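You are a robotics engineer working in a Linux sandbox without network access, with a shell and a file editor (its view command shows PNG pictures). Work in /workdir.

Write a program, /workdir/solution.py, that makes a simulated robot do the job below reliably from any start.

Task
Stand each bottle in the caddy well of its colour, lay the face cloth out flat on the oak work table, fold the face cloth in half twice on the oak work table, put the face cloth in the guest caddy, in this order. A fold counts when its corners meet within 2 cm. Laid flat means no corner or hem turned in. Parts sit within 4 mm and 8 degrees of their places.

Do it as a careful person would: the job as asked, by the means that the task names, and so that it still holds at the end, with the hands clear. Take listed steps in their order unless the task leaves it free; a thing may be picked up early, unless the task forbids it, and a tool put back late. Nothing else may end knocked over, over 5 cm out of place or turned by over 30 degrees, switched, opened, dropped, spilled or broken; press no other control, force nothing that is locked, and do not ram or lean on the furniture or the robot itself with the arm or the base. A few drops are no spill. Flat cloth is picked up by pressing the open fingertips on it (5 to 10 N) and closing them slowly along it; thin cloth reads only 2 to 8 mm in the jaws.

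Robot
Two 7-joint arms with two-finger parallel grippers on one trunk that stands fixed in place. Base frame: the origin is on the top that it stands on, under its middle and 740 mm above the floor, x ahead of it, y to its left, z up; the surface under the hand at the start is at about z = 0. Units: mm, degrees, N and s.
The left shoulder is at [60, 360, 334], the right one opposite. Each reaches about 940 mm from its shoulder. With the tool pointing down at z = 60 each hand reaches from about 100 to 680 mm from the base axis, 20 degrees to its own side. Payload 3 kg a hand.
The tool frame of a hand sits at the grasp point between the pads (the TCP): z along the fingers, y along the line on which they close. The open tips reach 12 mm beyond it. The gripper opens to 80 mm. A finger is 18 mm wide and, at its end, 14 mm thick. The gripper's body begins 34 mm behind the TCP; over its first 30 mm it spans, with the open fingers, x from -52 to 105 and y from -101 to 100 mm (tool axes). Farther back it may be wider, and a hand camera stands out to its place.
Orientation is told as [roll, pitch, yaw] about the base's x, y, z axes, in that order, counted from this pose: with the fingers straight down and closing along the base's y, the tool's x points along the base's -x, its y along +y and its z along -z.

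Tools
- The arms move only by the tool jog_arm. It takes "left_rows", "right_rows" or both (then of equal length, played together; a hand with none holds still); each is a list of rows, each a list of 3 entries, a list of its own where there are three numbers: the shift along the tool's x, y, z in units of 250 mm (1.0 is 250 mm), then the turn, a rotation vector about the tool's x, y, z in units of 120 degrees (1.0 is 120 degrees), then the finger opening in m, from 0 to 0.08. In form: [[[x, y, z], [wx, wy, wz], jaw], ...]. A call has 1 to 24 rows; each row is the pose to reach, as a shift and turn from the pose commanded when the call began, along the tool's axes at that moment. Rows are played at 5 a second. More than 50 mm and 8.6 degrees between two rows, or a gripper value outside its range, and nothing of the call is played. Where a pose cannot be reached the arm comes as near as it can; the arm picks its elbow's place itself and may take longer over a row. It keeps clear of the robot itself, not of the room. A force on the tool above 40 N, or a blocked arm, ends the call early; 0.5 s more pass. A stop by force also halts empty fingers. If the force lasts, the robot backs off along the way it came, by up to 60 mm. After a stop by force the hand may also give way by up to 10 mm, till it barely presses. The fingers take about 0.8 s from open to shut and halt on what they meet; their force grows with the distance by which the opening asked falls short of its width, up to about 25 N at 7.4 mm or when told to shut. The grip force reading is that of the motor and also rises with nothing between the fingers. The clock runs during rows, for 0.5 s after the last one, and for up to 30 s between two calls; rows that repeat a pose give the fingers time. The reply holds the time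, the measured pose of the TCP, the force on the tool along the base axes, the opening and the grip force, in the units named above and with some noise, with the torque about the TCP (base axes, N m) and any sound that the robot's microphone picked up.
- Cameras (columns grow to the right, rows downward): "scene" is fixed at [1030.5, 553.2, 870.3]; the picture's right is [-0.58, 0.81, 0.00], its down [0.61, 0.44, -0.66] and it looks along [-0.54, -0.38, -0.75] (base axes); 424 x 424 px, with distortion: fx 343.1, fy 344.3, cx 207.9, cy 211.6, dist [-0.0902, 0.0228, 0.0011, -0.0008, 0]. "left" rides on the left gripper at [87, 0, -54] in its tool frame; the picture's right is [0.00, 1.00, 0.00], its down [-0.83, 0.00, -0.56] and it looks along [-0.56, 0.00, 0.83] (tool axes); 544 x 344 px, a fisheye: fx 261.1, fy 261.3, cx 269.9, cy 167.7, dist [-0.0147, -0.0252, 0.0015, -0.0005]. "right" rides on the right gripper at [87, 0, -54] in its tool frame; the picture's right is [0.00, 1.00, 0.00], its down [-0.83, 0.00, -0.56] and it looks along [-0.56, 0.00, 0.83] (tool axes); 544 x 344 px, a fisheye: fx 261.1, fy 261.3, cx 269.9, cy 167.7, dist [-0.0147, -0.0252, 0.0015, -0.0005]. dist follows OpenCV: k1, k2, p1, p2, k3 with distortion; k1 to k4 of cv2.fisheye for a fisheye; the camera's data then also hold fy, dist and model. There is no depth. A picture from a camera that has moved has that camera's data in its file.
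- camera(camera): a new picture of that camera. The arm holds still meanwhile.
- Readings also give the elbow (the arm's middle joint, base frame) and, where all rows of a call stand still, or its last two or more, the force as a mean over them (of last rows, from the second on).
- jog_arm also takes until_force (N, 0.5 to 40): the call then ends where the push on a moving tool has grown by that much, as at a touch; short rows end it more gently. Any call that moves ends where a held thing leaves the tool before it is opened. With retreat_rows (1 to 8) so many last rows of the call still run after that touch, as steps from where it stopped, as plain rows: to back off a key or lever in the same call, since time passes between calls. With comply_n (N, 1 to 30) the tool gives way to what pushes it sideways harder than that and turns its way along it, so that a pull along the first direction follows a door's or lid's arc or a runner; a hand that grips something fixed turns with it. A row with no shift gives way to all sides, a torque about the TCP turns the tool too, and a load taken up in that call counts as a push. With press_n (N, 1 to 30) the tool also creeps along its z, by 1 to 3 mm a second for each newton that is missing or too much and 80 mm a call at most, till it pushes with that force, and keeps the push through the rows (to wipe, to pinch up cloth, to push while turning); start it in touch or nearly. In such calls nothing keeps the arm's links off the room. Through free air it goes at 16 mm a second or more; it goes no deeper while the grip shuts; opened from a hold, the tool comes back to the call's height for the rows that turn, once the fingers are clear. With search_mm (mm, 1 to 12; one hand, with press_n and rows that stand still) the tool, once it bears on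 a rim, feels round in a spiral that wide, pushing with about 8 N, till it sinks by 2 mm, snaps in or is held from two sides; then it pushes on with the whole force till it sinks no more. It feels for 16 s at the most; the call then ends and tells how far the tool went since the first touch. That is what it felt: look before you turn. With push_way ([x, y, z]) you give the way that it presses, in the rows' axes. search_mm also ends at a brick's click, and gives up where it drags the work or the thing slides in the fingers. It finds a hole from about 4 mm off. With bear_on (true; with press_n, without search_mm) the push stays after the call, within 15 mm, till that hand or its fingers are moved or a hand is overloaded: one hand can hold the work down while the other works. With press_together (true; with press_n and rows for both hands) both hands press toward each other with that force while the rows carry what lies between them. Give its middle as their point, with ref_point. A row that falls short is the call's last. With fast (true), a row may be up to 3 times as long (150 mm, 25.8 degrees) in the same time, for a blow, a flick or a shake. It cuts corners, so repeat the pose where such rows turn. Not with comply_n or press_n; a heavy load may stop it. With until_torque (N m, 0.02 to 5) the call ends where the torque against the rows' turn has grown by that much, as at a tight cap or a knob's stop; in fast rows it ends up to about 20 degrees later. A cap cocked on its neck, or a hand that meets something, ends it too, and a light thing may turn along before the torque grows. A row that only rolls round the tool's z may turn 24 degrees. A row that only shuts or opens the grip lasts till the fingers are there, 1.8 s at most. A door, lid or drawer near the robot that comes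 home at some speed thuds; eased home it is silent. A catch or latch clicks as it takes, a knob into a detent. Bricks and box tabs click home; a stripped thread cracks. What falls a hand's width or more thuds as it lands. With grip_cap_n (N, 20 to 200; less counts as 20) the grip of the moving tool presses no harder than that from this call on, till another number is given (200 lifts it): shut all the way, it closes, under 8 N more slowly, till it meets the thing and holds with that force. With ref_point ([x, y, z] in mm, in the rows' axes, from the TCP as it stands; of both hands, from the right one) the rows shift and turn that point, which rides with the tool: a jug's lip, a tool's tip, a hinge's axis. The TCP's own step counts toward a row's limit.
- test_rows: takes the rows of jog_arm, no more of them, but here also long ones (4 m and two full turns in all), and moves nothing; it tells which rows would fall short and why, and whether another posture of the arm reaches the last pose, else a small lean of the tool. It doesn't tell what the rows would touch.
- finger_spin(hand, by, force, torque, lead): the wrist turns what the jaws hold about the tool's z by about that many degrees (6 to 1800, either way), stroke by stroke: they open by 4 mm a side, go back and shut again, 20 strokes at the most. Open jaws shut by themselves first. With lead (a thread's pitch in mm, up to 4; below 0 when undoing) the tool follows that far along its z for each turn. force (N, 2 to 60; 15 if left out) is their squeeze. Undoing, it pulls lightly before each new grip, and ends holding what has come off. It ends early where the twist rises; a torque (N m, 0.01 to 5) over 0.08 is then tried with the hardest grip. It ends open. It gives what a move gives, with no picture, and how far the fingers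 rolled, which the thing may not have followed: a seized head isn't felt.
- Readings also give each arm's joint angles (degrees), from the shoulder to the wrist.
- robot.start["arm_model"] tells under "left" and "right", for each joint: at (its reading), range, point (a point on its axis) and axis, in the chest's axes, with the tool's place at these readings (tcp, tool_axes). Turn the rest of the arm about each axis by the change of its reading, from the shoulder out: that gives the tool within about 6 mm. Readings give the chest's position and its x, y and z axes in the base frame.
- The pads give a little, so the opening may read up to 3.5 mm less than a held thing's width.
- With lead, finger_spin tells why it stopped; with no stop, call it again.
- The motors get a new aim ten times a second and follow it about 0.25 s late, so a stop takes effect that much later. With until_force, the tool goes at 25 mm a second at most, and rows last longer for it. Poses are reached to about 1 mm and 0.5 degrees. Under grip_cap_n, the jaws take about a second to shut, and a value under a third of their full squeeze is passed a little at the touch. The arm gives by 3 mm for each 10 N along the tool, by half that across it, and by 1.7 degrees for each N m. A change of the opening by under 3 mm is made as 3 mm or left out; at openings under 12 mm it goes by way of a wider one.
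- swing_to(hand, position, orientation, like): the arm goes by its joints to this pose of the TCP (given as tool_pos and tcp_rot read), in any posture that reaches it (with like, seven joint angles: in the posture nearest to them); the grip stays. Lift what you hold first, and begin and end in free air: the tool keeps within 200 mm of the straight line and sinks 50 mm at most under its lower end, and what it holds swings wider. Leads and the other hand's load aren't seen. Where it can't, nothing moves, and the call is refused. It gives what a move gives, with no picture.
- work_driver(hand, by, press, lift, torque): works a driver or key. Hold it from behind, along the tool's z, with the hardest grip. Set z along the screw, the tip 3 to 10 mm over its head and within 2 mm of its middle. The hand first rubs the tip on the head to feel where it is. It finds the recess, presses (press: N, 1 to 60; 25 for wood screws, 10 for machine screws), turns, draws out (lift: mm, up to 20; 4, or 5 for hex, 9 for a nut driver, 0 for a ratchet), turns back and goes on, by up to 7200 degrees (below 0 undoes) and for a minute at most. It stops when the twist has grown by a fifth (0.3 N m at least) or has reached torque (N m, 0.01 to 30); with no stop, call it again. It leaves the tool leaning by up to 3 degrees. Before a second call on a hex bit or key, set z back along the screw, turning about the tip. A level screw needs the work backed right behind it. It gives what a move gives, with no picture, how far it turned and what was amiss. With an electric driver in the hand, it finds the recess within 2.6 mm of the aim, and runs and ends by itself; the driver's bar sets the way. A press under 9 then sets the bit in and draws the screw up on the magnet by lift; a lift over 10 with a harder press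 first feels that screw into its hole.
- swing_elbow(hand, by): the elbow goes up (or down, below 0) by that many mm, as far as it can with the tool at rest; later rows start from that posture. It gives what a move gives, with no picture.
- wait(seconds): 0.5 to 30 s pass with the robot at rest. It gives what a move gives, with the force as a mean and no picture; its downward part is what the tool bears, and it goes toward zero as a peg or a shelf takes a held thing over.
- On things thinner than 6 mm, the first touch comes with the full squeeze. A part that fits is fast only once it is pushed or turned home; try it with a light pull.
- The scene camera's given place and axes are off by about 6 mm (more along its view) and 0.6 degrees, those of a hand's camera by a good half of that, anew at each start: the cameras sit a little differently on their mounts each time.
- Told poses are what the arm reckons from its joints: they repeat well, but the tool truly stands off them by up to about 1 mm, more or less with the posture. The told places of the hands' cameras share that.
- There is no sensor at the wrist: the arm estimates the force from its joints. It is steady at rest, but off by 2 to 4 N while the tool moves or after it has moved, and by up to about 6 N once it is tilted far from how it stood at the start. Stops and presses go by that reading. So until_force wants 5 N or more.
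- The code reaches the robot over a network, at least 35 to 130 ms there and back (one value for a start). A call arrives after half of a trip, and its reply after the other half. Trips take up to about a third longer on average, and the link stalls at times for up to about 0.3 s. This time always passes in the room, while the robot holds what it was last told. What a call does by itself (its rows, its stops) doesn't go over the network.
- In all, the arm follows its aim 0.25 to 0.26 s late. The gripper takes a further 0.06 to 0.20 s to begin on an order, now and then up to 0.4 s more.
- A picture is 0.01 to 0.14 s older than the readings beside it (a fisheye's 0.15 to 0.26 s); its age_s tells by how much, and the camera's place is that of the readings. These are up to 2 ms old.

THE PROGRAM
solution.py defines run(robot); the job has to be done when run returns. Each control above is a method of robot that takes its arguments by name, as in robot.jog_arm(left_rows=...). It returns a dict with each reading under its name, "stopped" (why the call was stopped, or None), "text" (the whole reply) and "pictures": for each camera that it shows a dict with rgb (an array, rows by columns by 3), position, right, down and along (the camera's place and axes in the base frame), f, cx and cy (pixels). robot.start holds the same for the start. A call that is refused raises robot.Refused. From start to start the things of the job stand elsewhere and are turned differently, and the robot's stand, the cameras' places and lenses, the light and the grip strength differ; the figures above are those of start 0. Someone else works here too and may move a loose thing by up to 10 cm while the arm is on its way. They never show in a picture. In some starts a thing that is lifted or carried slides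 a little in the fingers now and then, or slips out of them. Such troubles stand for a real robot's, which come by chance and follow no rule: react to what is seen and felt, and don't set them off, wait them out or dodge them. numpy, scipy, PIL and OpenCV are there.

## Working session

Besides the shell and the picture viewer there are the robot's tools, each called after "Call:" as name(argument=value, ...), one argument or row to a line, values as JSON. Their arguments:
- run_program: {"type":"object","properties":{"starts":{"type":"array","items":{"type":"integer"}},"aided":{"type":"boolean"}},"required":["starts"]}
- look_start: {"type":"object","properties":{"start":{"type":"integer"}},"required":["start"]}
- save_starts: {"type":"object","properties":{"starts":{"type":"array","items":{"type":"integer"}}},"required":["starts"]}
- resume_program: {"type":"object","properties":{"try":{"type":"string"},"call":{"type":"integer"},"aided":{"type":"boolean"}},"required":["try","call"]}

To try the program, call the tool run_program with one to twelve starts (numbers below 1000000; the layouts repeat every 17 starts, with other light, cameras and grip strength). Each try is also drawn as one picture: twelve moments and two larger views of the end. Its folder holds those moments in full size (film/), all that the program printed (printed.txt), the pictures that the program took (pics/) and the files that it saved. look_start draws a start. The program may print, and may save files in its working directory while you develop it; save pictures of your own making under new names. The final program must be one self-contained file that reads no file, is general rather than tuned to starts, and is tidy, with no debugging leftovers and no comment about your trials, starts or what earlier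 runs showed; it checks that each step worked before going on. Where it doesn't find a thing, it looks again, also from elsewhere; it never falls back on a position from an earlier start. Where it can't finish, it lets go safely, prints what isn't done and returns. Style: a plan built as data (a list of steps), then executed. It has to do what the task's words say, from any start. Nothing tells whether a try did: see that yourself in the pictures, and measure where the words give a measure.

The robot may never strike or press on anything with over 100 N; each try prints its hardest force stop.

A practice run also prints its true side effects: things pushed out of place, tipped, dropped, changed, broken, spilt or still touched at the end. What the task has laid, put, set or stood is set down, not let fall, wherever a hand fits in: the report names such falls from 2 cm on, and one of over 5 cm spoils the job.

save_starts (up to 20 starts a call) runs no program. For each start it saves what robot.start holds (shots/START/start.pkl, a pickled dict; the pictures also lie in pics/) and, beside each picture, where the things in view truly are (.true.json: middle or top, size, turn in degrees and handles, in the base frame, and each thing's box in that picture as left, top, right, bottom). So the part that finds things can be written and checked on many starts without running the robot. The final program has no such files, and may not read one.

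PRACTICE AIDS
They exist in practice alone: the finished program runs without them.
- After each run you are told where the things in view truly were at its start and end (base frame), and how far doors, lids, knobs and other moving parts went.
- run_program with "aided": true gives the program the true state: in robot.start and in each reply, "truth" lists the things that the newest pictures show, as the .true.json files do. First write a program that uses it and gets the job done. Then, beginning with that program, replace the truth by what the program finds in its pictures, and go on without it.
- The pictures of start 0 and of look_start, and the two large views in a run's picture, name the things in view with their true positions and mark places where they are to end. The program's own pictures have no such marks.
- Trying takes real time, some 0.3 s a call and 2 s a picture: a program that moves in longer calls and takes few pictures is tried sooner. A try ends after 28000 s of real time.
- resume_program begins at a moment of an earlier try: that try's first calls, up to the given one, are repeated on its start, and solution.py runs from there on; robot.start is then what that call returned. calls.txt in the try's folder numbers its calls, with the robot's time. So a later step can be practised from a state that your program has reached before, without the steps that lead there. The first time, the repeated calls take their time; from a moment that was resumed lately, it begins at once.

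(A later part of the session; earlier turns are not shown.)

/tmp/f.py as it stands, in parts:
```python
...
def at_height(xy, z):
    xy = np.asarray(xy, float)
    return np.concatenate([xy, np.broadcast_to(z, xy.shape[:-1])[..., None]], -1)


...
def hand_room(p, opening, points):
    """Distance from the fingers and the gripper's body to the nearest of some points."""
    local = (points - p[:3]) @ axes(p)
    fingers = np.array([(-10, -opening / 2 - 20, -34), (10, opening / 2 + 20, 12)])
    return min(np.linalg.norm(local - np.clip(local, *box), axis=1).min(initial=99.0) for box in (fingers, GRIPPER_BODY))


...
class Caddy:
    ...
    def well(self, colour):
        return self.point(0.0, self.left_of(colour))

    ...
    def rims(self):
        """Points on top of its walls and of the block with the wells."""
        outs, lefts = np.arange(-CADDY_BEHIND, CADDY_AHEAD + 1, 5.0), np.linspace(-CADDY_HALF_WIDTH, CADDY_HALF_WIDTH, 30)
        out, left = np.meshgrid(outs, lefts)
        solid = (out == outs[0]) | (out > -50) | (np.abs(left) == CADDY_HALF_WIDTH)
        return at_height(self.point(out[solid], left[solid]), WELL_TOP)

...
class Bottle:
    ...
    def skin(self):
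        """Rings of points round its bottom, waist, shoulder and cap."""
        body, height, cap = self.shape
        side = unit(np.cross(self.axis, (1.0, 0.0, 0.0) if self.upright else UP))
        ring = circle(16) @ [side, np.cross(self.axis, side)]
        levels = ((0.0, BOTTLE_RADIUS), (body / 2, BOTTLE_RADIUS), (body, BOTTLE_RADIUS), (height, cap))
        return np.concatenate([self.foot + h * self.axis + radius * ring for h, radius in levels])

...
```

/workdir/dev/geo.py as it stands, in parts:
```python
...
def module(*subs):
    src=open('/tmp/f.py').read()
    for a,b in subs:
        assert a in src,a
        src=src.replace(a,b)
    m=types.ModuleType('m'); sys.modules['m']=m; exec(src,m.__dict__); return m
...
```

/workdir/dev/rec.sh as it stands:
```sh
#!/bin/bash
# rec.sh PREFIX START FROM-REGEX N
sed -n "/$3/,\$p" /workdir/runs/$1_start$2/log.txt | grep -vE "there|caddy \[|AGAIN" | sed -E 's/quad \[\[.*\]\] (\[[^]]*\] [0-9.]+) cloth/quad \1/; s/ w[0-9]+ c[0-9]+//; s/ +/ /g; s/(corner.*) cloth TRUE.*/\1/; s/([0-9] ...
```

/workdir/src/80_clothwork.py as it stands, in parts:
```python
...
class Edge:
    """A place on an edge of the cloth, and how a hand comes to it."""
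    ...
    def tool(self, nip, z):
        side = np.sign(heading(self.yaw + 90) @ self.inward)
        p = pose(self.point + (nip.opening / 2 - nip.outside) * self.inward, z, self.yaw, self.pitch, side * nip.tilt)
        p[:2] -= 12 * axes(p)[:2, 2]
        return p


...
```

```bash
cd /workdir; dev/rec.sh 038 315 FAULT 60 | grep -n "nip\|hem\|corner" ; dev/rec.sh 038 318 FAULT 70 | tail -32 | grep -v FOLD | head -12; python3 - <<'E'
import sys; sys.path.insert(0,'/workdir/dev')
from geo import *
import cv2
m=module()
cad=m.Caddy(np.array([446.,-425]),0.0,['purple','pink','green','blue','orange'])
obs=np.concatenate([m.Bottle(c,m.at_height(cad.well(c),5.0),m.UP).skin() for c in cad.colours]+[cad.rims()])
for y in (-215,-225,-235,-245):
    e=m.Edge(np.array([445.,y]),np.array([0,1.]),0.0); print(y,[round(m.hand_room(e.tool(m.TWO_LAYERS,z),48,obs),1) for z in (15,18,36)])
ims=[cv2.imread(f'/workdir/runs/038_start315/my_p{k:03d}.png') for k in (50,51)]
cv2.imwrite('/tmp/a.png',np.hstack(ims))
E
for d in runs/037_*; do grep -B1 -m1 FOLD1 $d/log.txt | head -1 | sed -E 's/.*quad \[\[([^]]*)\], \[([^]]*)\].*/\1 | \2/' | tr '\n' ' '; grep -m1 calib $d/log.txt | sed -E 's/.*array\(\[([^]]*)\].*/\1/'; done
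```

```text
8:[288s p33] hem [381 91.7 ] [ 374 -111] True 
10:[308s p34] nip [(19.3,5.4), (26.7,4.0)] 
12:[330s p35] corner left [ 442 -153] -69 45
13:[347s p36] nip [(15.8,2.9)] 
15:[376s p37] corner left [ 425 -251] -61 45
16:[393s p38] nip [(20.2,3.6)] 
19:[423s p39] corner right [ 331 -138. ] 108 45
20:[441s p40] nip [(18.4,4.3)] 
22:[461s p41] hem [660 75] [ 447 -105] True 
23:[482s p42] nip [(17.0,5.4), (19.9,6.1)] 
25:[505s p43] hem [384 39] [ 411 -254.7 ] False 
26:[505s p43] hem [677 70] [384 39] True 
27:[527s p44] nip [(15.1,5.4), (16.2,5.4)] 
29:[562s p46] nip [(17.9,2.9), (15.8,8.3)] 
32:[587s p48] nip [(19.3,0.0)] 
38:[604s p51] nip [(22.0,0.0)] 
[575s p46] quad [150 314 148 309.1 ] 10 TRUE [[382,69,9], [386,60,3], [379,-238,4], [377,-223,9]] top 25.0 open 0.52
[580s p47] ! ['stopped in row 2 (right hand): the force on the tool passed its limit at 40 N (the readings are from after the stop); '] 
[580s p47] SETBACK fold it in half again a hand was stopped on its way 
[584s p48] quad [147.6 309 146 304.6 ] 10 TRUE [[382,69,9], [386,60,3], [379,-238,4], [377,-223,9]] top 25.0 open 0.52
[586s p49] quad [149 313 149 308] 10 TRUE [[382,69,9], [386,60,3], [379,-238,4], [377,-223,9]] top 25.0 open 0.52
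[590s p50] ! ['stopped in row 2 (right hand): the force on the tool passed its limit at 40 N (the readings are from after the stop); '] 
[590s p50] SETBACK fold it in half again a hand was stopped on its way 
[594s p51] quad [146 309 147 304] 10.8 TRUE [[382,69,9], [386,60,3], [379,-238,4], [377,-223,9]] top 25.0 open 0.52
[596s p52] quad [150 314 149 309] 11 TRUE [[382,69,9], [386,60,3], [379,-238,4], [377,-223,9]] top 25.0 open 0.52
[600s p53] ! ['stopped in row 2 (right hand): the force on the tool passed its limit at 40 N (the readings are from after the stop); '] 
[600s p53] SETBACK fold it in half again a hand was stopped on its way 
[605s p54] quad [147 309 147 305] 10 TRUE [[382,69,9], [386,60,3], [379,-238,4], [377,-223,9]] top 25.0 open 0.52
-215 [np.float64(8.5), np.float64(10.5), np.float64(19.6)]
-225 [np.float64(5.2), np.float64(6.9), np.float64(9.8)]
-235 [np.float64(0.0), np.float64(0.0), np.float64(0.0)]
-245 [np.float64(0.0), np.float64(0.0), np.float64(0.0)]
369.1, -121.2 | 518.1, -132.5  446.22, -325.5 
354.8, -215.3 | 505.8, -230.7  445.36, -425.4 
 444.49, -425.54
361.0, -109.2 | 509.0, -125.3  445.25, -325.87
356.7, -205.6 | 503.9, -223.8  447.26, -424.25
347.5, -106.3 | 498.2, -123.7  445.02, -325.52
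353.8, -110.5 | 502.4, -127.4  495.17, -325.34
360.9, -208.2 | 511.4, -227.8  445.97, -425.29
345.0, -156.4 | 491.7, -177.1  496.2 , -374.35
360.3, -164.1 | 510.4, -175.6  444.61, -375.12
356.8, -212.2 | 507.9, -227.2  495.44, -425.69
367.8, -163.0 | 515.6, -177.8  495.68, -375.54
```

View /tmp/a.png

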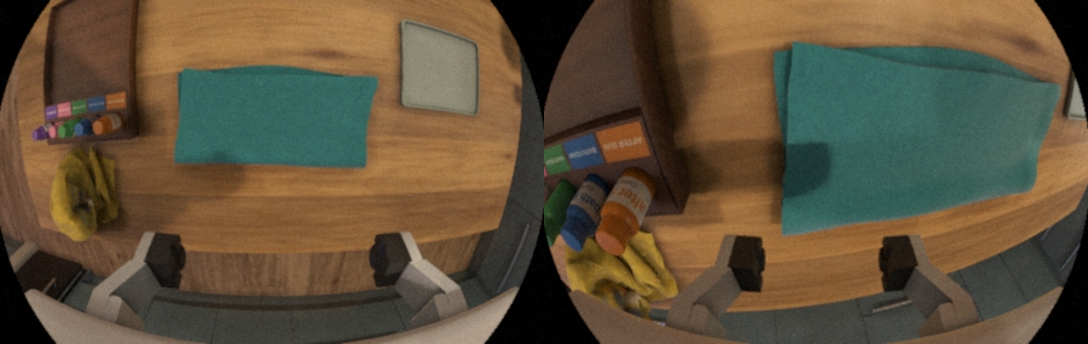

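```bash
cd /workdir; wc -l src/*.py; cat src/80_clothwork.py
```

```text
  129 src/10_head.py
  123 src/20_view.py
  142 src/30_caddy.py
  180 src/40_bottle.py
  103 src/50_cloth.py
  134 src/60_rig.py
  258 src/70_job.py
  313 src/80_clothwork.py
   57 src/90_plan.py
 1439 total


# ---------------------------------------------------------------- the job: the cloth

@dataclass
class Nip:
    """A way to pinch up an edge of cloth."""
    opening: float
    outside: float          # how far beyond the edge the outer finger comes down
    tilt: float             # roll that puts the outer finger lower
    scoop: float            # 1: the inner finger keeps its place while the jaws close; 0: both move alike


TOP_LAYER = Nip(42, 14, 0, 0)
ONE_LAYER = Nip(36, 4, 4, 1)
TWO_LAYERS = Nip(48, 4, 9, 1)
CORNER = Nip(48, 10, 0, 0)
WORK_X, WORK_BESIDE = 420.0, 350.0      # where the cloth is worked on: ahead of the robot and beside the caddy's middle
WAIT_BESIDE = 240.0                     # where the folded cloth lies beside the bay's middle before it goes in
HEM_INSET = 18.0                        # from a hem's end to where a hand takes it
# A stiff hem reaches on past the fingers, so a folding hand lets go so far short of the other edge and so far along it.
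FIRST_FOLD_END = {"left": (25.0, 9.0), "right": (29.0, 11.0)}
SECOND_FOLD_END = (34.0, 3.0)
BARE_HEM, BARE_HEM_EXTRA = 3.6, 6.0     # jaws this narrow hold a hem without a pleat, which reaches that much farther


@dataclass
class Edge:
    """A place on an edge of the cloth, and how a hand comes to it."""
    point: np.ndarray
    inward: np.ndarray
    yaw: float
    pitch: float = 0.0

    def tool(self, nip, z):
        side = np.sign(heading(self.yaw + 90) @ self.inward)
        p = pose(self.point + (nip.opening / 2 - nip.outside) * self.inward, z, self.yaw, self.pitch, side * nip.tilt)
        p[:2] -= 12 * axes(p)[:2, 2]
        return p


def hem_edges(run):
    """The places for both hands near the ends of an anticlockwise stretch of the rim."""
    along = unit(run[-1] - run[0])
    ends = [run[np.argmin(np.abs((run - end) @ along - way * HEM_INSET))] for end, way in ((run[0], 1), (run[-1], -1))]
    right, left = sorted(ends, key=lambda end: end[1])
    return {"left": Edge(left, across(along), bearing(right - left)), "right": Edge(right, across(along), bearing(left - right))}


def arc(start, end, height, count=14):
    """Poses along a bow from one pose to another."""
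    t = np.linspace(0, 1, count + 1)[1:, None]
    change = np.concatenate([end[:5] - start[:5], [wrap(end[5] - start[5])]])
    return start + change * (0.5 * t + 0.25 * (1 - np.cos(np.pi * t))) + np.sin(np.pi * t) * [0, 0, height, 0, 0, 0]


class ClothWork:
    def __init__(self, rig, bottles):
        self.rig, self.bottles = rig, bottles
        self.outline = None
        self.expected = None                    # where its middle should be after the last move
        self.near_hem = None                    # the corners that the first fold was laid onto
        self.last_held = np.full(2, np.inf)
        self.spreads = 0
        self.empty_nips = 0

    @property
    def caddy(self):
        return self.bottles.caddy

    @property
    def work_y(self):
        return self.caddy.bay[1] + WORK_BESIDE

    @property
    def waiting_place(self):
        return self.caddy.point(-BAY_BEHIND, WAIT_BESIDE)

    # ------------------------------------------------------------ looking

    def survey(self, z=6.0):
        """Trace the cloth from above, moving the camera until all of it shows."""
        places = [] if self.expected is None else [self.expected]
        places += [(340, self.work_y - 60), (540, self.work_y), (400, 300), self.caddy.bay]
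        for _ in range(6):
            if not places:
                break
            x, y = places.pop(0)
            lookout = pose((max(x + 20, 340), y), 320, 0, 17)
            while stretch("right", lookout) > STRETCH[1] - 20:
                lookout[:2] -= 10 * heading(azimuth("right", lookout))
            outline = trace_cloth(self.rig.look_from("right", lookout), z)
            if outline and outline.whole:
                self.outline, self.expected = outline, outline.middle
                return outline
            if outline:
                places.insert(0, outline.middle + 40 * unit(outline.middle - (x, y)))
        raise Failure("the cloth was not found")

    def found(self):
        return self.outline is not None

    def lies_flat(self):
        """Whether it is spread out, and that where both hands can fold it."""
        if not self.survey().is_rectangle(CLOTH_SIDE, CLOTH_SIDE, 13, 19):
            return False
        edges, ends = self.first_fold_way()
        return self.can_nip(edges, ONE_LAYER) and all(self.within_reach(hand, 64, end) for hand, end in ends.items())

    def is_halved(self):
        ok = self.survey(10).is_rectangle(CLOTH_SIDE / 2, CLOTH_SIDE + 4, 14, 16)
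        gaps("FOLD1", ok, self.overhang())
        return ok and self.overhang() < 9

    def overhang(self):
        """How far a corner of the folded cloth juts out beyond where the near hem lay."""
        right, left = self.near_hem
        return ((self.outline.quad()[0][[0, 3]] - self.near_hem) @ across(unit(left - right))).max()

    def is_quartered(self):
        ok = self.survey(15).is_rectangle(156, 156, 17, 20)
        gaps("FOLD2", ok)
        return ok

    def is_beside_caddy(self):
        self.bottles.follow_caddy()
        return self.is_quartered() and length(self.outline.middle - self.waiting_place) < 30

    def is_in_caddy(self):
        self.bottles.follow_caddy()
        ok = self.survey(20).is_rectangle(154, 154, 26, 26)
        gaps("STOWED", ok, self.outline.middle - self.caddy.bay)
        return ok and self.caddy.in_bay(self.outline.rim).all()

    # ------------------------------------------------------------ handling

    def within_reach(self, hand, opening, *poses):
        obstacles = np.concatenate([self.bottles.obstacles(None), self.caddy.rims()])
        return reaches(hand, *poses) and all(hand_room(p, opening, obstacles) > 2 for p in poses)

    def can_nip(self, edges, nip):
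        return all(self.within_reach(hand, nip.opening, edge.tool(nip, 15), edge.tool(nip, 110)) for hand, edge in edges.items())

    def come_down(self, goals, opening, thickness):
        """Bring the open fingertips onto the cloth, having looked that it still lies where it lay."""
        rig = self.rig
        if len(goals) == 1:
            rig.make_way_for(*goals)
        rig.travel({hand: at_level(goal, 110) for hand, goal in goals.items()}, 110, jaw=opening)
        watcher = "right" if "right" in goals else "left"
        if not self.outline.still_there(rig.look(watcher), goals[watcher][:2]):
            raise Setback("the cloth has been moved")
        rig.move({hand: at_level(goal, thickness + 22) for hand, goal in goals.items()})
        for hand, goal in goals.items():
            rig.touch(hand, at_level(goal, 8), 5, 4)

    def pinch(self, edges, nip, thickness):
        rig = self.rig
        self.come_down({hand: edge.tool(nip, 0) for hand, edge in edges.items()}, nip.opening, thickness)
        openings = [nip.opening] * 4 + list(np.arange(nip.opening - 4, 13, -4)) + [0] * 3
        follow = [nip.scoop * (nip.opening - max(opening, 10)) / 2 for opening in openings]
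        tracks = {hand: [(shifted(rig.pose(hand), by * edge.inward), opening) for by, opening in zip(follow, openings)]
                  for hand, edge in edges.items()}
        if not rig.play(tracks, press_n=7):
            rig.grip(edges, 0)
        note("nip", [(round(float(rig.pose(h)[2]), 1), rig.width(h)) for h in edges])
        if min(rig.width(hand) for hand in edges) < 2:
            self.empty_nips += 1
            raise Setback("the fingers closed on nothing")
        self.empty_nips = 0

    def release(self, outward, opening):
        """Open so that the inner finger stays where it is, and lift the hand."""
        rig = self.rig
        openings = list(np.arange(20, opening + 1, 11)) + [opening] * 2
        rig.play({hand: [(shifted(rig.pose(hand), (jaw - rig.width(hand)) / 2 * way), jaw) for jaw in openings]
                  for hand, way in outward.items()})
        rig.move({hand: raised(rig.pose(hand), 70) for hand in outward}, step=25)

    def slide(self, point, way, goal, new_way):
        """Press on the cloth at a point and slide it to a goal, turning the direction `way` on it to `new_way`."""
        rig = self.rig
        options = [(hand, pose(point, 20, way + turn, pitch), pose(goal, 20, way + turn + wrap(new_way - way), pitch))
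                   for pitch in (0, 20) for turn in (0, 180, 90, -90) for hand in HANDS]
        for hand, start, end in options:
            if self.within_reach(hand, 80, *np.linspace(start, end, 12)):
                break
        else:
            raise Setback("the cloth cannot be slid")
        note("slide", hand, start, end)
        start[:2] -= 12 * axes(start)[:2, 2]
        end[:2] -= 12 * axes(end)[:2, 2]
        self.come_down({hand: start}, 80, 30)
        self.expected = self.expected + goal - point
        rig.move({hand: at_level(end, rig.pose(hand)[2])}, step=15, press_n=4, rest=1)
        rig.move({hand: at_level(end, 110)})

    def lay_out(self, grips, far, way, hanging):
        """Lift the cloth until it hangs free, and lay it down by drawing it along a way until its held end is at `far`.

        `grips` gives each hand's place beside that end, and its yaw.
        """
        rig = self.rig
        path = [(-0.86, 1.13), (-0.96, 1.06), (-0.93, 0.95), (-0.71, 0.7), (-0.43, 0.41), (-0.14, 0.13), (0.0, 0.0)]
        poses = {hand: [pose(far + aside * across(way) + along * hanging * way, 24 + up * hanging, yaw) for along, up in path]
                 for hand, (aside, yaw) in grips.items()}
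        self.expected = far - 0.46 * hanging * way
        rig.move({hand: at_level(rig.pose(hand), 120) for hand in grips}, step=25)
        rig.move({hand: poses[hand][0] for hand in grips}, step=30, rest=3)
        rig.move({hand: poses[hand][1:] for hand in grips}, step=25, rest=2)
        self.release({hand: way for hand in grips}, 64)

    # ------------------------------------------------------------ spreading

    def draw_out_by_hem(self, shortest, longest):
        """Lay the cloth out by the nearest hem, or slide that to where both hands reach it. False if neither can be done."""
        nip = (TOP_LAYER, TWO_LAYERS)[self.empty_nips % 2]
        for hem in sorted(self.outline.hems(shortest, longest), key=lambda run: run[:, 0].mean()):
            edges = hem_edges(hem)
            inward = edges["left"].inward
            note("hem", hem[0], hem[-1], self.can_nip(edges, nip))
            if self.can_nip(edges, nip):
                self.pinch(edges, nip, 25)
                span = length(hem[-1] - hem[0])
                aside = (CLOTH_SIDE if abs(span - CLOTH_SIDE) < 36 else span) / 2 - HEM_INSET + 1
                self.lay_out({"left": (aside, -90), "right": (-aside, 90)}, np.array([640.0, self.work_y]), heading(0), 280)
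                return True
            if ((self.outline.rim - hem[0]) @ inward).max() < 0.65 * CLOTH_SIDE:
                self.slide((hem[0] + hem[-1]) / 2 + 50 * inward, bearing(inward), np.array([WORK_X, self.work_y]), 0.0)
                return True
        return False

    def draw_out_by_corner(self):
        """Hang the cloth up by the corner that juts out most and draw it out along its diagonal."""
        outline, options = self.outline, []
        nip = (CORNER, TWO_LAYERS)[self.empty_nips % 2]
        for k in outline.corners():
            point, inward = outline.rim[k], outline.inward(12)[k]
            for hand, turn, pitch, way in itertools.product(HANDS, (90, -90), (0, 20), (45, -45)):
                edge = Edge(point, inward, bearing(inward) + turn, pitch)
                far, yaw = np.array([510.0, self.work_y]) + 185 * heading(way), way + 180 + turn
                if self.can_nip({hand: edge}, nip) and reaches(hand, pose(far, 24, yaw), pose(far - 380 * heading(way), 440, yaw)):
                    merit = length(point - outline.middle) - pitch / 4 - 0.02 * abs(wrist_turn(hand, edge.tool(nip, 0)))
                    options.append((merit - 60 * (length(point - self.last_held) < 60), hand, edge, far, way, yaw))
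        if not options:
            raise Setback("no corner of the cloth is within reach")
        _, hand, edge, far, way, yaw = max(options, key=lambda option: option[0])
        note("corner", hand, edge.point, edge.yaw, way, "cloth")
        self.last_held = edge.point
        self.pinch({hand: edge}, nip, 25)
        self.lay_out({hand: (0.0, yaw)}, far, heading(way), 395)
        self.last_held = far + 25 * heading(way)

    def spread(self):
        """Draw the cloth out: by a whole hem if one shows, else by any long edge, and now and then by a corner."""
        self.spreads += 1
        if self.spreads % 5 == 0 or not (self.draw_out_by_hem(264, 318) or self.draw_out_by_hem(190, 350)):
            self.draw_out_by_corner()

    # ------------------------------------------------------------ folding and stowing

    def first_fold_way(self):
        """Where both hands take the far hem, and their poses where they let it go over the near hem."""
        near_right, far_right, far_left, near_left = self.outline.quad()[0]
        ends = {hand: pose(edge.point + FIRST_FOLD_END[hand] @ np.array([edge.inward, across(edge.inward)]), 28, edge.yaw)
                for hand, edge in hem_edges(self.outline.run(near_left, near_right)).items()}
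        return hem_edges(self.outline.run(far_right, far_left)), ends

    def fold_once(self):
        """Fold the far hem onto the near one."""
        rig = self.rig
        edges, ends = self.first_fold_way()
        self.near_hem = self.outline.quad()[0][[0, 3]]
        self.pinch(edges, ONE_LAYER, 8)
        way = heading(ends["right"][5] + 90)
        ends = {hand: shifted(end, -BARE_HEM_EXTRA * (rig.width(hand) < BARE_HEM) * way) for hand, end in ends.items()}
        self.expected = self.expected + CLOTH_SIDE / 4 * way
        rig.move({hand: arc(rig.pose(hand), ends[hand], 80) for hand in HANDS}, rest=2)
        self.release({hand: way for hand in HANDS}, 64)

    def fold_again(self):
        """Fold the right end onto the left one."""
        rig = self.rig
        near_right, far_right, far_left, near_left = self.outline.quad()[0]
        start, end = (near + 0.44 * (far - near) for near, far in ((near_right, far_right), (near_left, far_left)))
        way = unit(end - start)
        self.pinch({"right": Edge(start, way, bearing(way) - 90)}, TWO_LAYERS, 14)
        goal = pose(end - SECOND_FOLD_END @ np.array([way, across(way)]), 38, bearing(way) - 90)
        self.expected = self.expected + CLOTH_SIDE / 4 * way
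        rig.move({"right": arc(rig.pose("right"), goal, 80)}, rest=2)
        self.release({"right": way}, 75)

    def slide_to_caddy(self):
        """Slide the folded cloth beside the bay, square to it."""
        self.bottles.follow_caddy()
        near_right, far_right, far_left, near_left = corners = self.outline.quad()[0]
        self.slide(corners.mean(0), bearing(far_right + far_left - near_right - near_left), self.waiting_place, self.caddy.yaw)

    def stow(self):
        """Draw the folded cloth low over the wall by its spine.

        Drawing rolls the upper half toward the spine, so the hand goes a little too far and ends with a push back.
        """
        rig, left = self.rig, heading(self.caddy.yaw + 90)
        corners = self.outline.quad()[0]
        self.pinch({"right": Edge(corners[:2].mean(0), left, self.caddy.yaw, 20)}, TWO_LAYERS, 30)
        here = rig.pose("right")
        there = shifted(here, self.caddy.bay - corners.mean(0))
        path = [(here, -10, 78), (there, 50, 78), (there, 0, 59), (there, -20, 32)]
        self.expected = self.caddy.bay
        rig.move({"right": [at_level(shifted(p, aside * left), z) for p, aside, z in path]}, step=15, rest=2)
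        rig.move({"right": at_level(shifted(there, 2 * left), 32)}, step=6, rest=2)
        self.release({"right": 0.3 * left}, 53)
```

```bash
cd /workdir; cat src/10_head.py src/50_cloth.py src/90_plan.py
```

```text
"""Stand five bottles in their caddy wells, then spread, fold and stow a face cloth.

Units are mm and degrees in the base frame. A pose is [x, y, z, roll, pitch, yaw].
"""
import itertools
import math
from contextlib import suppress
from dataclasses import dataclass
from functools import partial
from typing import Callable

import cv2
import numpy as np
from scipy.optimize import least_squares, linear_sum_assignment
from scipy.spatial.transform import Rotation

HANDS = ("left", "right")
SHOULDER = {"left": np.array([60.0, 360.0, 334.0]), "right": np.array([60.0, -360.0, 334.0])}
STRETCH = (240.0, 700.0)                        # usable distance from shoulder to wrist
WRIST_MIDDLE = {"left": -45.0, "right": 45.0}   # yaw against the arm's direction in the middle of the wrist's range
TOOL_DOWN = np.diag([-1.0, 1.0, -1.0])
GRIPPER_BODY = np.array([(-52.0, -101.0, -150.0), (105.0, 101.0, -34.0)])      # a box in the tool's axes
UP = np.array([0.0, 0.0, 1.0])
TABLE_AREA = (110.0, 750.0, -640.0, 620.0)      # x and y limits of the searched table top

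HUES = {"orange": 28.0, "green": 106.0, "blue": 215.0, "purple": 290.0, "pink": 352.0}
CLOTH_HUE = 172.0
OAK = np.array([1.0, 0.73, 0.46])               # red, green and blue of oak under even light

BOTTLE_RADIUS = 13.7
TALL_BOTTLE = (58.0, 78.0, 10.0)                # height of the body, whole height, radius of the cap
BOTTLE_SHAPES = {"pink": (44.0, 64.0, 10.0)}
WELL_PITCH, WELL_RADIUS, WELL_TOP, CADDY_FLOOR = 44.0, 14.7, 28.0, 5.0
LABEL_BEHIND, BAY_BEHIND = 32.0, 155.0          # from the row of wells to the labels and the cloth bay
CADDY_HALF_WIDTH, CADDY_BEHIND, CADDY_AHEAD = 116.0, 267.0, 28.0
CLOTH_SIDE = 300.0


class Failure(Exception):
    """A step that cannot be done."""


class Setback(Exception):
    """An attempt that went wrong and is worth another."""


# ---------------------------------------------------------------- geometry

def pose(xy, z, yaw=0.0, pitch=0.0, roll=0.0):
    return np.array([xy[0], xy[1], z, roll, pitch, yaw], float)


def axes(p):
    return Rotation.from_euler("xyz", p[3:], degrees=True).as_matrix() @ TOOL_DOWN


def heading(angle):
    return np.array([math.cos(math.radians(angle)), math.sin(math.radians(angle))])


def bearing(v):
    return math.degrees(math.atan2(v[1], v[0]))


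def wrap(angle, period=360.0):
    return (angle + period / 2) % period - period / 2


def length(v):
    return float(np.linalg.norm(v))


def unit(v):
    return np.asarray(v, float) / max(length(v), 1e-9)


def across(v):
    """A level direction turned a quarter to the left."""
    return np.array([-v[1], v[0]])


def circle(count):
    angles = np.linspace(0, 2 * np.pi, count, endpoint=False)
    return np.stack([np.cos(angles), np.sin(angles)], -1)


def at_height(xy, z):
    xy = np.asarray(xy, float)
    return np.concatenate([xy, np.broadcast_to(z, xy.shape[:-1])[..., None]], -1)


def stretch(hand, p):
    """Distance from the shoulder to the wrist's centre at a tool pose."""
    along = axes(p)[:, 2]
    to_shoulder = SHOULDER[hand] - (p[:3] - 207 * along)
    axial = to_shoulder @ along
    return math.hypot(axial, length(to_shoulder - axial * along) - 88)


def azimuth(hand, p):
    return bearing(p[:2] - SHOULDER[hand][:2])


def wrist_turn(hand, p):
    """How far a pose turns the wrist from the middle of its range."""
    return wrap(p[5] - azimuth(hand, p) - WRIST_MIDDLE[hand])


def reaches(hand, *poses):
    return all(STRETCH[0] <= stretch(hand, p) <= STRETCH[1] and abs(wrist_turn(hand, p)) < 155 for p in poses)


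def hand_room(p, opening, points):
    """Distance from the fingers and the gripper's body to the nearest of some points."""
    local = (points - p[:3]) @ axes(p)
    fingers = np.array([(-10, -opening / 2 - 20, -34), (10, opening / 2 + 20, 12)])
    return min(np.linalg.norm(local - np.clip(local, *box), axis=1).min(initial=99.0) for box in (fingers, GRIPPER_BODY))


def at_level(p, z):
    return np.array([p[0], p[1], z, *p[3:]])


def shifted(p, by):
    return p + [*by, 0, 0, 0, 0]


def raised(p, by):
    return p + [0, 0, by, 0, 0, 0]


# ---------------------------------------------------------------- the cloth

@dataclass
class Outline:
    rim: np.ndarray         # points round the cloth, anticlockwise and 2 mm apart
    whole: bool             # all of it was in view

    @property
    def middle(self):
        moments = cv2.moments(self.rim.astype(np.float32))
        return np.array([moments["m10"], moments["m01"]]) / moments["m00"]

    def inward(self, span=4):
        along = np.roll(self.rim, -span, 0) - np.roll(self.rim, span, 0)
        return along[:, ::-1] * [-1, 1] / (np.linalg.norm(along, axis=1, keepdims=True) + 1e-9)

    def corners(self):
        """Indices of the points where the rim juts out, the sharpest first."""
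        chord = (np.roll(self.rim, -10, 0) + np.roll(self.rim, 10, 0)) / 2
        jut = ((chord - self.rim) * self.inward(10)).sum(1)
        peaks = np.flatnonzero((jut > 6) & (jut >= np.max([np.roll(jut, k) for k in range(-8, 9)], axis=0)))
        return peaks[np.argsort(-jut[peaks])]

    def run(self, start, end):
        """The rim anticlockwise from one place to another."""
        a, b = (np.linalg.norm(self.rim - place, axis=1).argmin() for place in (start, end))
        return np.vstack([start, np.roll(self.rim, -a, 0)[1:(b - a) % len(self.rim)], end])

    def hems(self, shortest, longest):
        """Stretches of the rim that run nearly straight from corner to corner."""
        found = []
        for start, end in itertools.permutations(self.rim[self.corners()], 2):
            run = self.run(start, end)
            if shortest < length(end - start) < longest and np.abs((run - start) @ across(unit(end - start))).max() < 20:
                found.append(run)
        return found

    def _meeting(self, corner, ways, near, far):
        """Where the lines meet that fit the rim on both sides of a rough corner."""
        normals, offsets = [], []
        for way in ways:
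            along, aside = (self.rim - corner) @ way, (self.rim - corner) @ across(way)
            on = (along > near) & (along < far) & (np.abs(aside) < np.minimum(along, 35))
            slope, offset = np.polyfit(along[on], aside[on], 1) if on.sum() > 8 else (0.0, 0.0)
            normals.append(across(way) - np.clip(slope, -0.4, 0.4) * way)
            offsets.append(offset)
        return corner + np.linalg.solve(normals, offsets)

    def quad(self):
        """Its corners if it is four-sided (near right, far right, far left, near left), and how far it is from that."""
        centre, _, angle = cv2.minAreaRect(self.rim.astype(np.float32))
        ways = [heading(wrap(angle, 90.0) + turn) for turn in (0, 90, 180, 270)]
        half = [((self.rim - centre) @ way).max() for way in ways]
        corners = np.array([self._meeting(centre - half[k] * ways[k] - half[k - 3] * ways[k - 3], (ways[k], ways[k - 3]), 20, 70)
                            for k in range(4)])
        off_sides = max(abs(cv2.pointPolygonTest(corners.astype(np.float32), tuple(point), True)) for point in self.rim)
        off_corners = np.linalg.norm(corners[:, None] - self.rim, axis=2).min(1).max()
        return corners, max(off_sides, off_corners)

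    def is_rectangle(self, depth, width, slack, rough):
        """Whether its sides have these lengths, and the rim keeps within `rough` of them."""
        corners, misfit = self.quad()
        sides = np.linalg.norm(np.roll(corners, -1, 0) - corners, axis=1)
        note("quad", corners.round(1).tolist(), sides, misfit, "cloth")
        return misfit < rough and bool((np.abs(sides - [depth, width] * 2) < slack).all())

    def still_there(self, view, point):
        """Whether a picture shows the rim near a point where this outline has it."""
        near = np.linalg.norm(self.rim - point, axis=1) < 110
        inner, outer = (at_height(self.rim + d * self.inward(), 8.0)[near] for d in (14, -14))
        seen = (view.at(view.clear, inner) > 0.9) & (view.at(view.clear, outer) > 0.9)
        cloth = view.evidence("cloth")
        agreed = (view.at(cloth, inner) > 0.3) & (view.at(cloth, outer) < 0.5)
        note("there", seen.sum(), agreed[seen].sum())
        return agreed[seen].sum() >= 0.5 * seen.sum()


def evenly(loop, step=2.0):
    """A closed line, smoothed a little and with its points evenly spaced."""
    loop = np.mean([np.roll(loop, k, 0) for k in (-1, 0, 1)], axis=0)
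    loop = np.vstack([loop, loop[:1]])
    way = np.concatenate([[0], np.cumsum(np.linalg.norm(np.diff(loop, axis=0), axis=1))])
    return np.stack([np.interp(np.arange(0, way[-1], step), way, column) for column in loop.T], -1)


def trace_cloth(view, z):
    """The outline of the cloth, taken to lie at height z, or None."""
    grid = Grid(TABLE_AREA, 2.0)
    mask = (cv2.blur(view.at(view.evidence("cloth"), at_height(grid.xy, z)), (3, 3)) > 0.5).astype(np.uint8)
    mask = cv2.morphologyEx(cv2.morphologyEx(mask, cv2.MORPH_OPEN, np.ones((3, 3))), cv2.MORPH_CLOSE, np.ones((7, 7)))
    contour = max(cv2.findContours(mask, cv2.RETR_EXTERNAL, cv2.CHAIN_APPROX_NONE)[0], key=cv2.contourArea, default=None)
    if contour is None or cv2.contourArea(contour) * grid.cell ** 2 < 4000:
        return None
    rim = grid.place(contour[:, 0])
    rough = Outline(evenly(rim if cv2.contourArea(rim.astype(np.float32), True) > 0 else rim[::-1]), False)
    steps = np.arange(-7.0, 5.1, 0.5)
    lines = at_height(rough.rim[:, None] + rough.inward()[:, None] * steps[:, None], z)
    teal = view.at(view.rgb @ np.float32([-1.0, 0.5, 0.5]), lines)
    index, _ = steepest(np.gradient(cv2.blur(teal, (5, 3)), axis=1))
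    rim = rough.rim + rough.inward() * (steps[0] + 0.5 * index)[:, None]
    return Outline(evenly(rim), bool((view.at(view.clear, lines[:, 0]) > 0.5).all()))


# ---------------------------------------------------------------- the plan

@dataclass
class Step:
    name: str
    action: Callable
    holds: Callable         # looks whether the step's result holds
    tries: int


def make_plan(rig):
    bottles = BottleWork(rig)
    cloth = ClothWork(rig, bottles)
    count = len(HUES)
    return [
        Step("find the caddy", bottles.find_the_caddy, bottles.found_caddy, 3),
        *(Step(f"stand bottle {n} of {count} in its well", bottles.stand_a_bottle, partial(bottles.have_stood, n), 10)
          for n in range(1, count + 1)),
        Step("look over the wells", bottles.look_over_wells, partial(bottles.have_stood, count), 4),
        Step("find the cloth", cloth.survey, cloth.found, 4),
        Step("lay the cloth out flat", cloth.spread, cloth.lies_flat, 18),
        Step("fold the cloth in half", cloth.fold_once, cloth.is_halved, 5),
        Step("fold it in half again", cloth.fold_again, cloth.is_quartered, 5),
        Step("slide it beside the caddy", cloth.slide_to_caddy, cloth.is_beside_caddy, 5),
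        Step("put it in the caddy", cloth.stow, cloth.is_in_caddy, 4),
        Step("take the hands clear", rig.park, rig.parked, 3),
    ]


def run(robot):
    """Work through the plan. Where a step's result doesn't hold, go on from the last result that still does."""
    rig = Rig(robot)
    plan, done = make_plan(rig), 0
    try:
        while done < len(plan):
            step = plan[done]
            if not step.tries:
                raise Failure(f"no success with: {step.name}")
            step.tries -= 1
            try:
                step.action()
            except Setback as setback:
                print(f"{step.name}: {setback}")
                note("SETBACK", step.name, setback)
                rig.let_go()
            if step.holds():
                done += 1
                continue
            note("AGAIN", step.name)
            while done and not plan[done - 1].holds():
                done -= 1
        print("The job is done.")
    except (Failure, Setback, robot.Refused) as trouble:
        rig.let_go()
        print(f"Stopped: {trouble}. Not done: " + "; ".join(step.name for step in plan[done:]) + ".")
```

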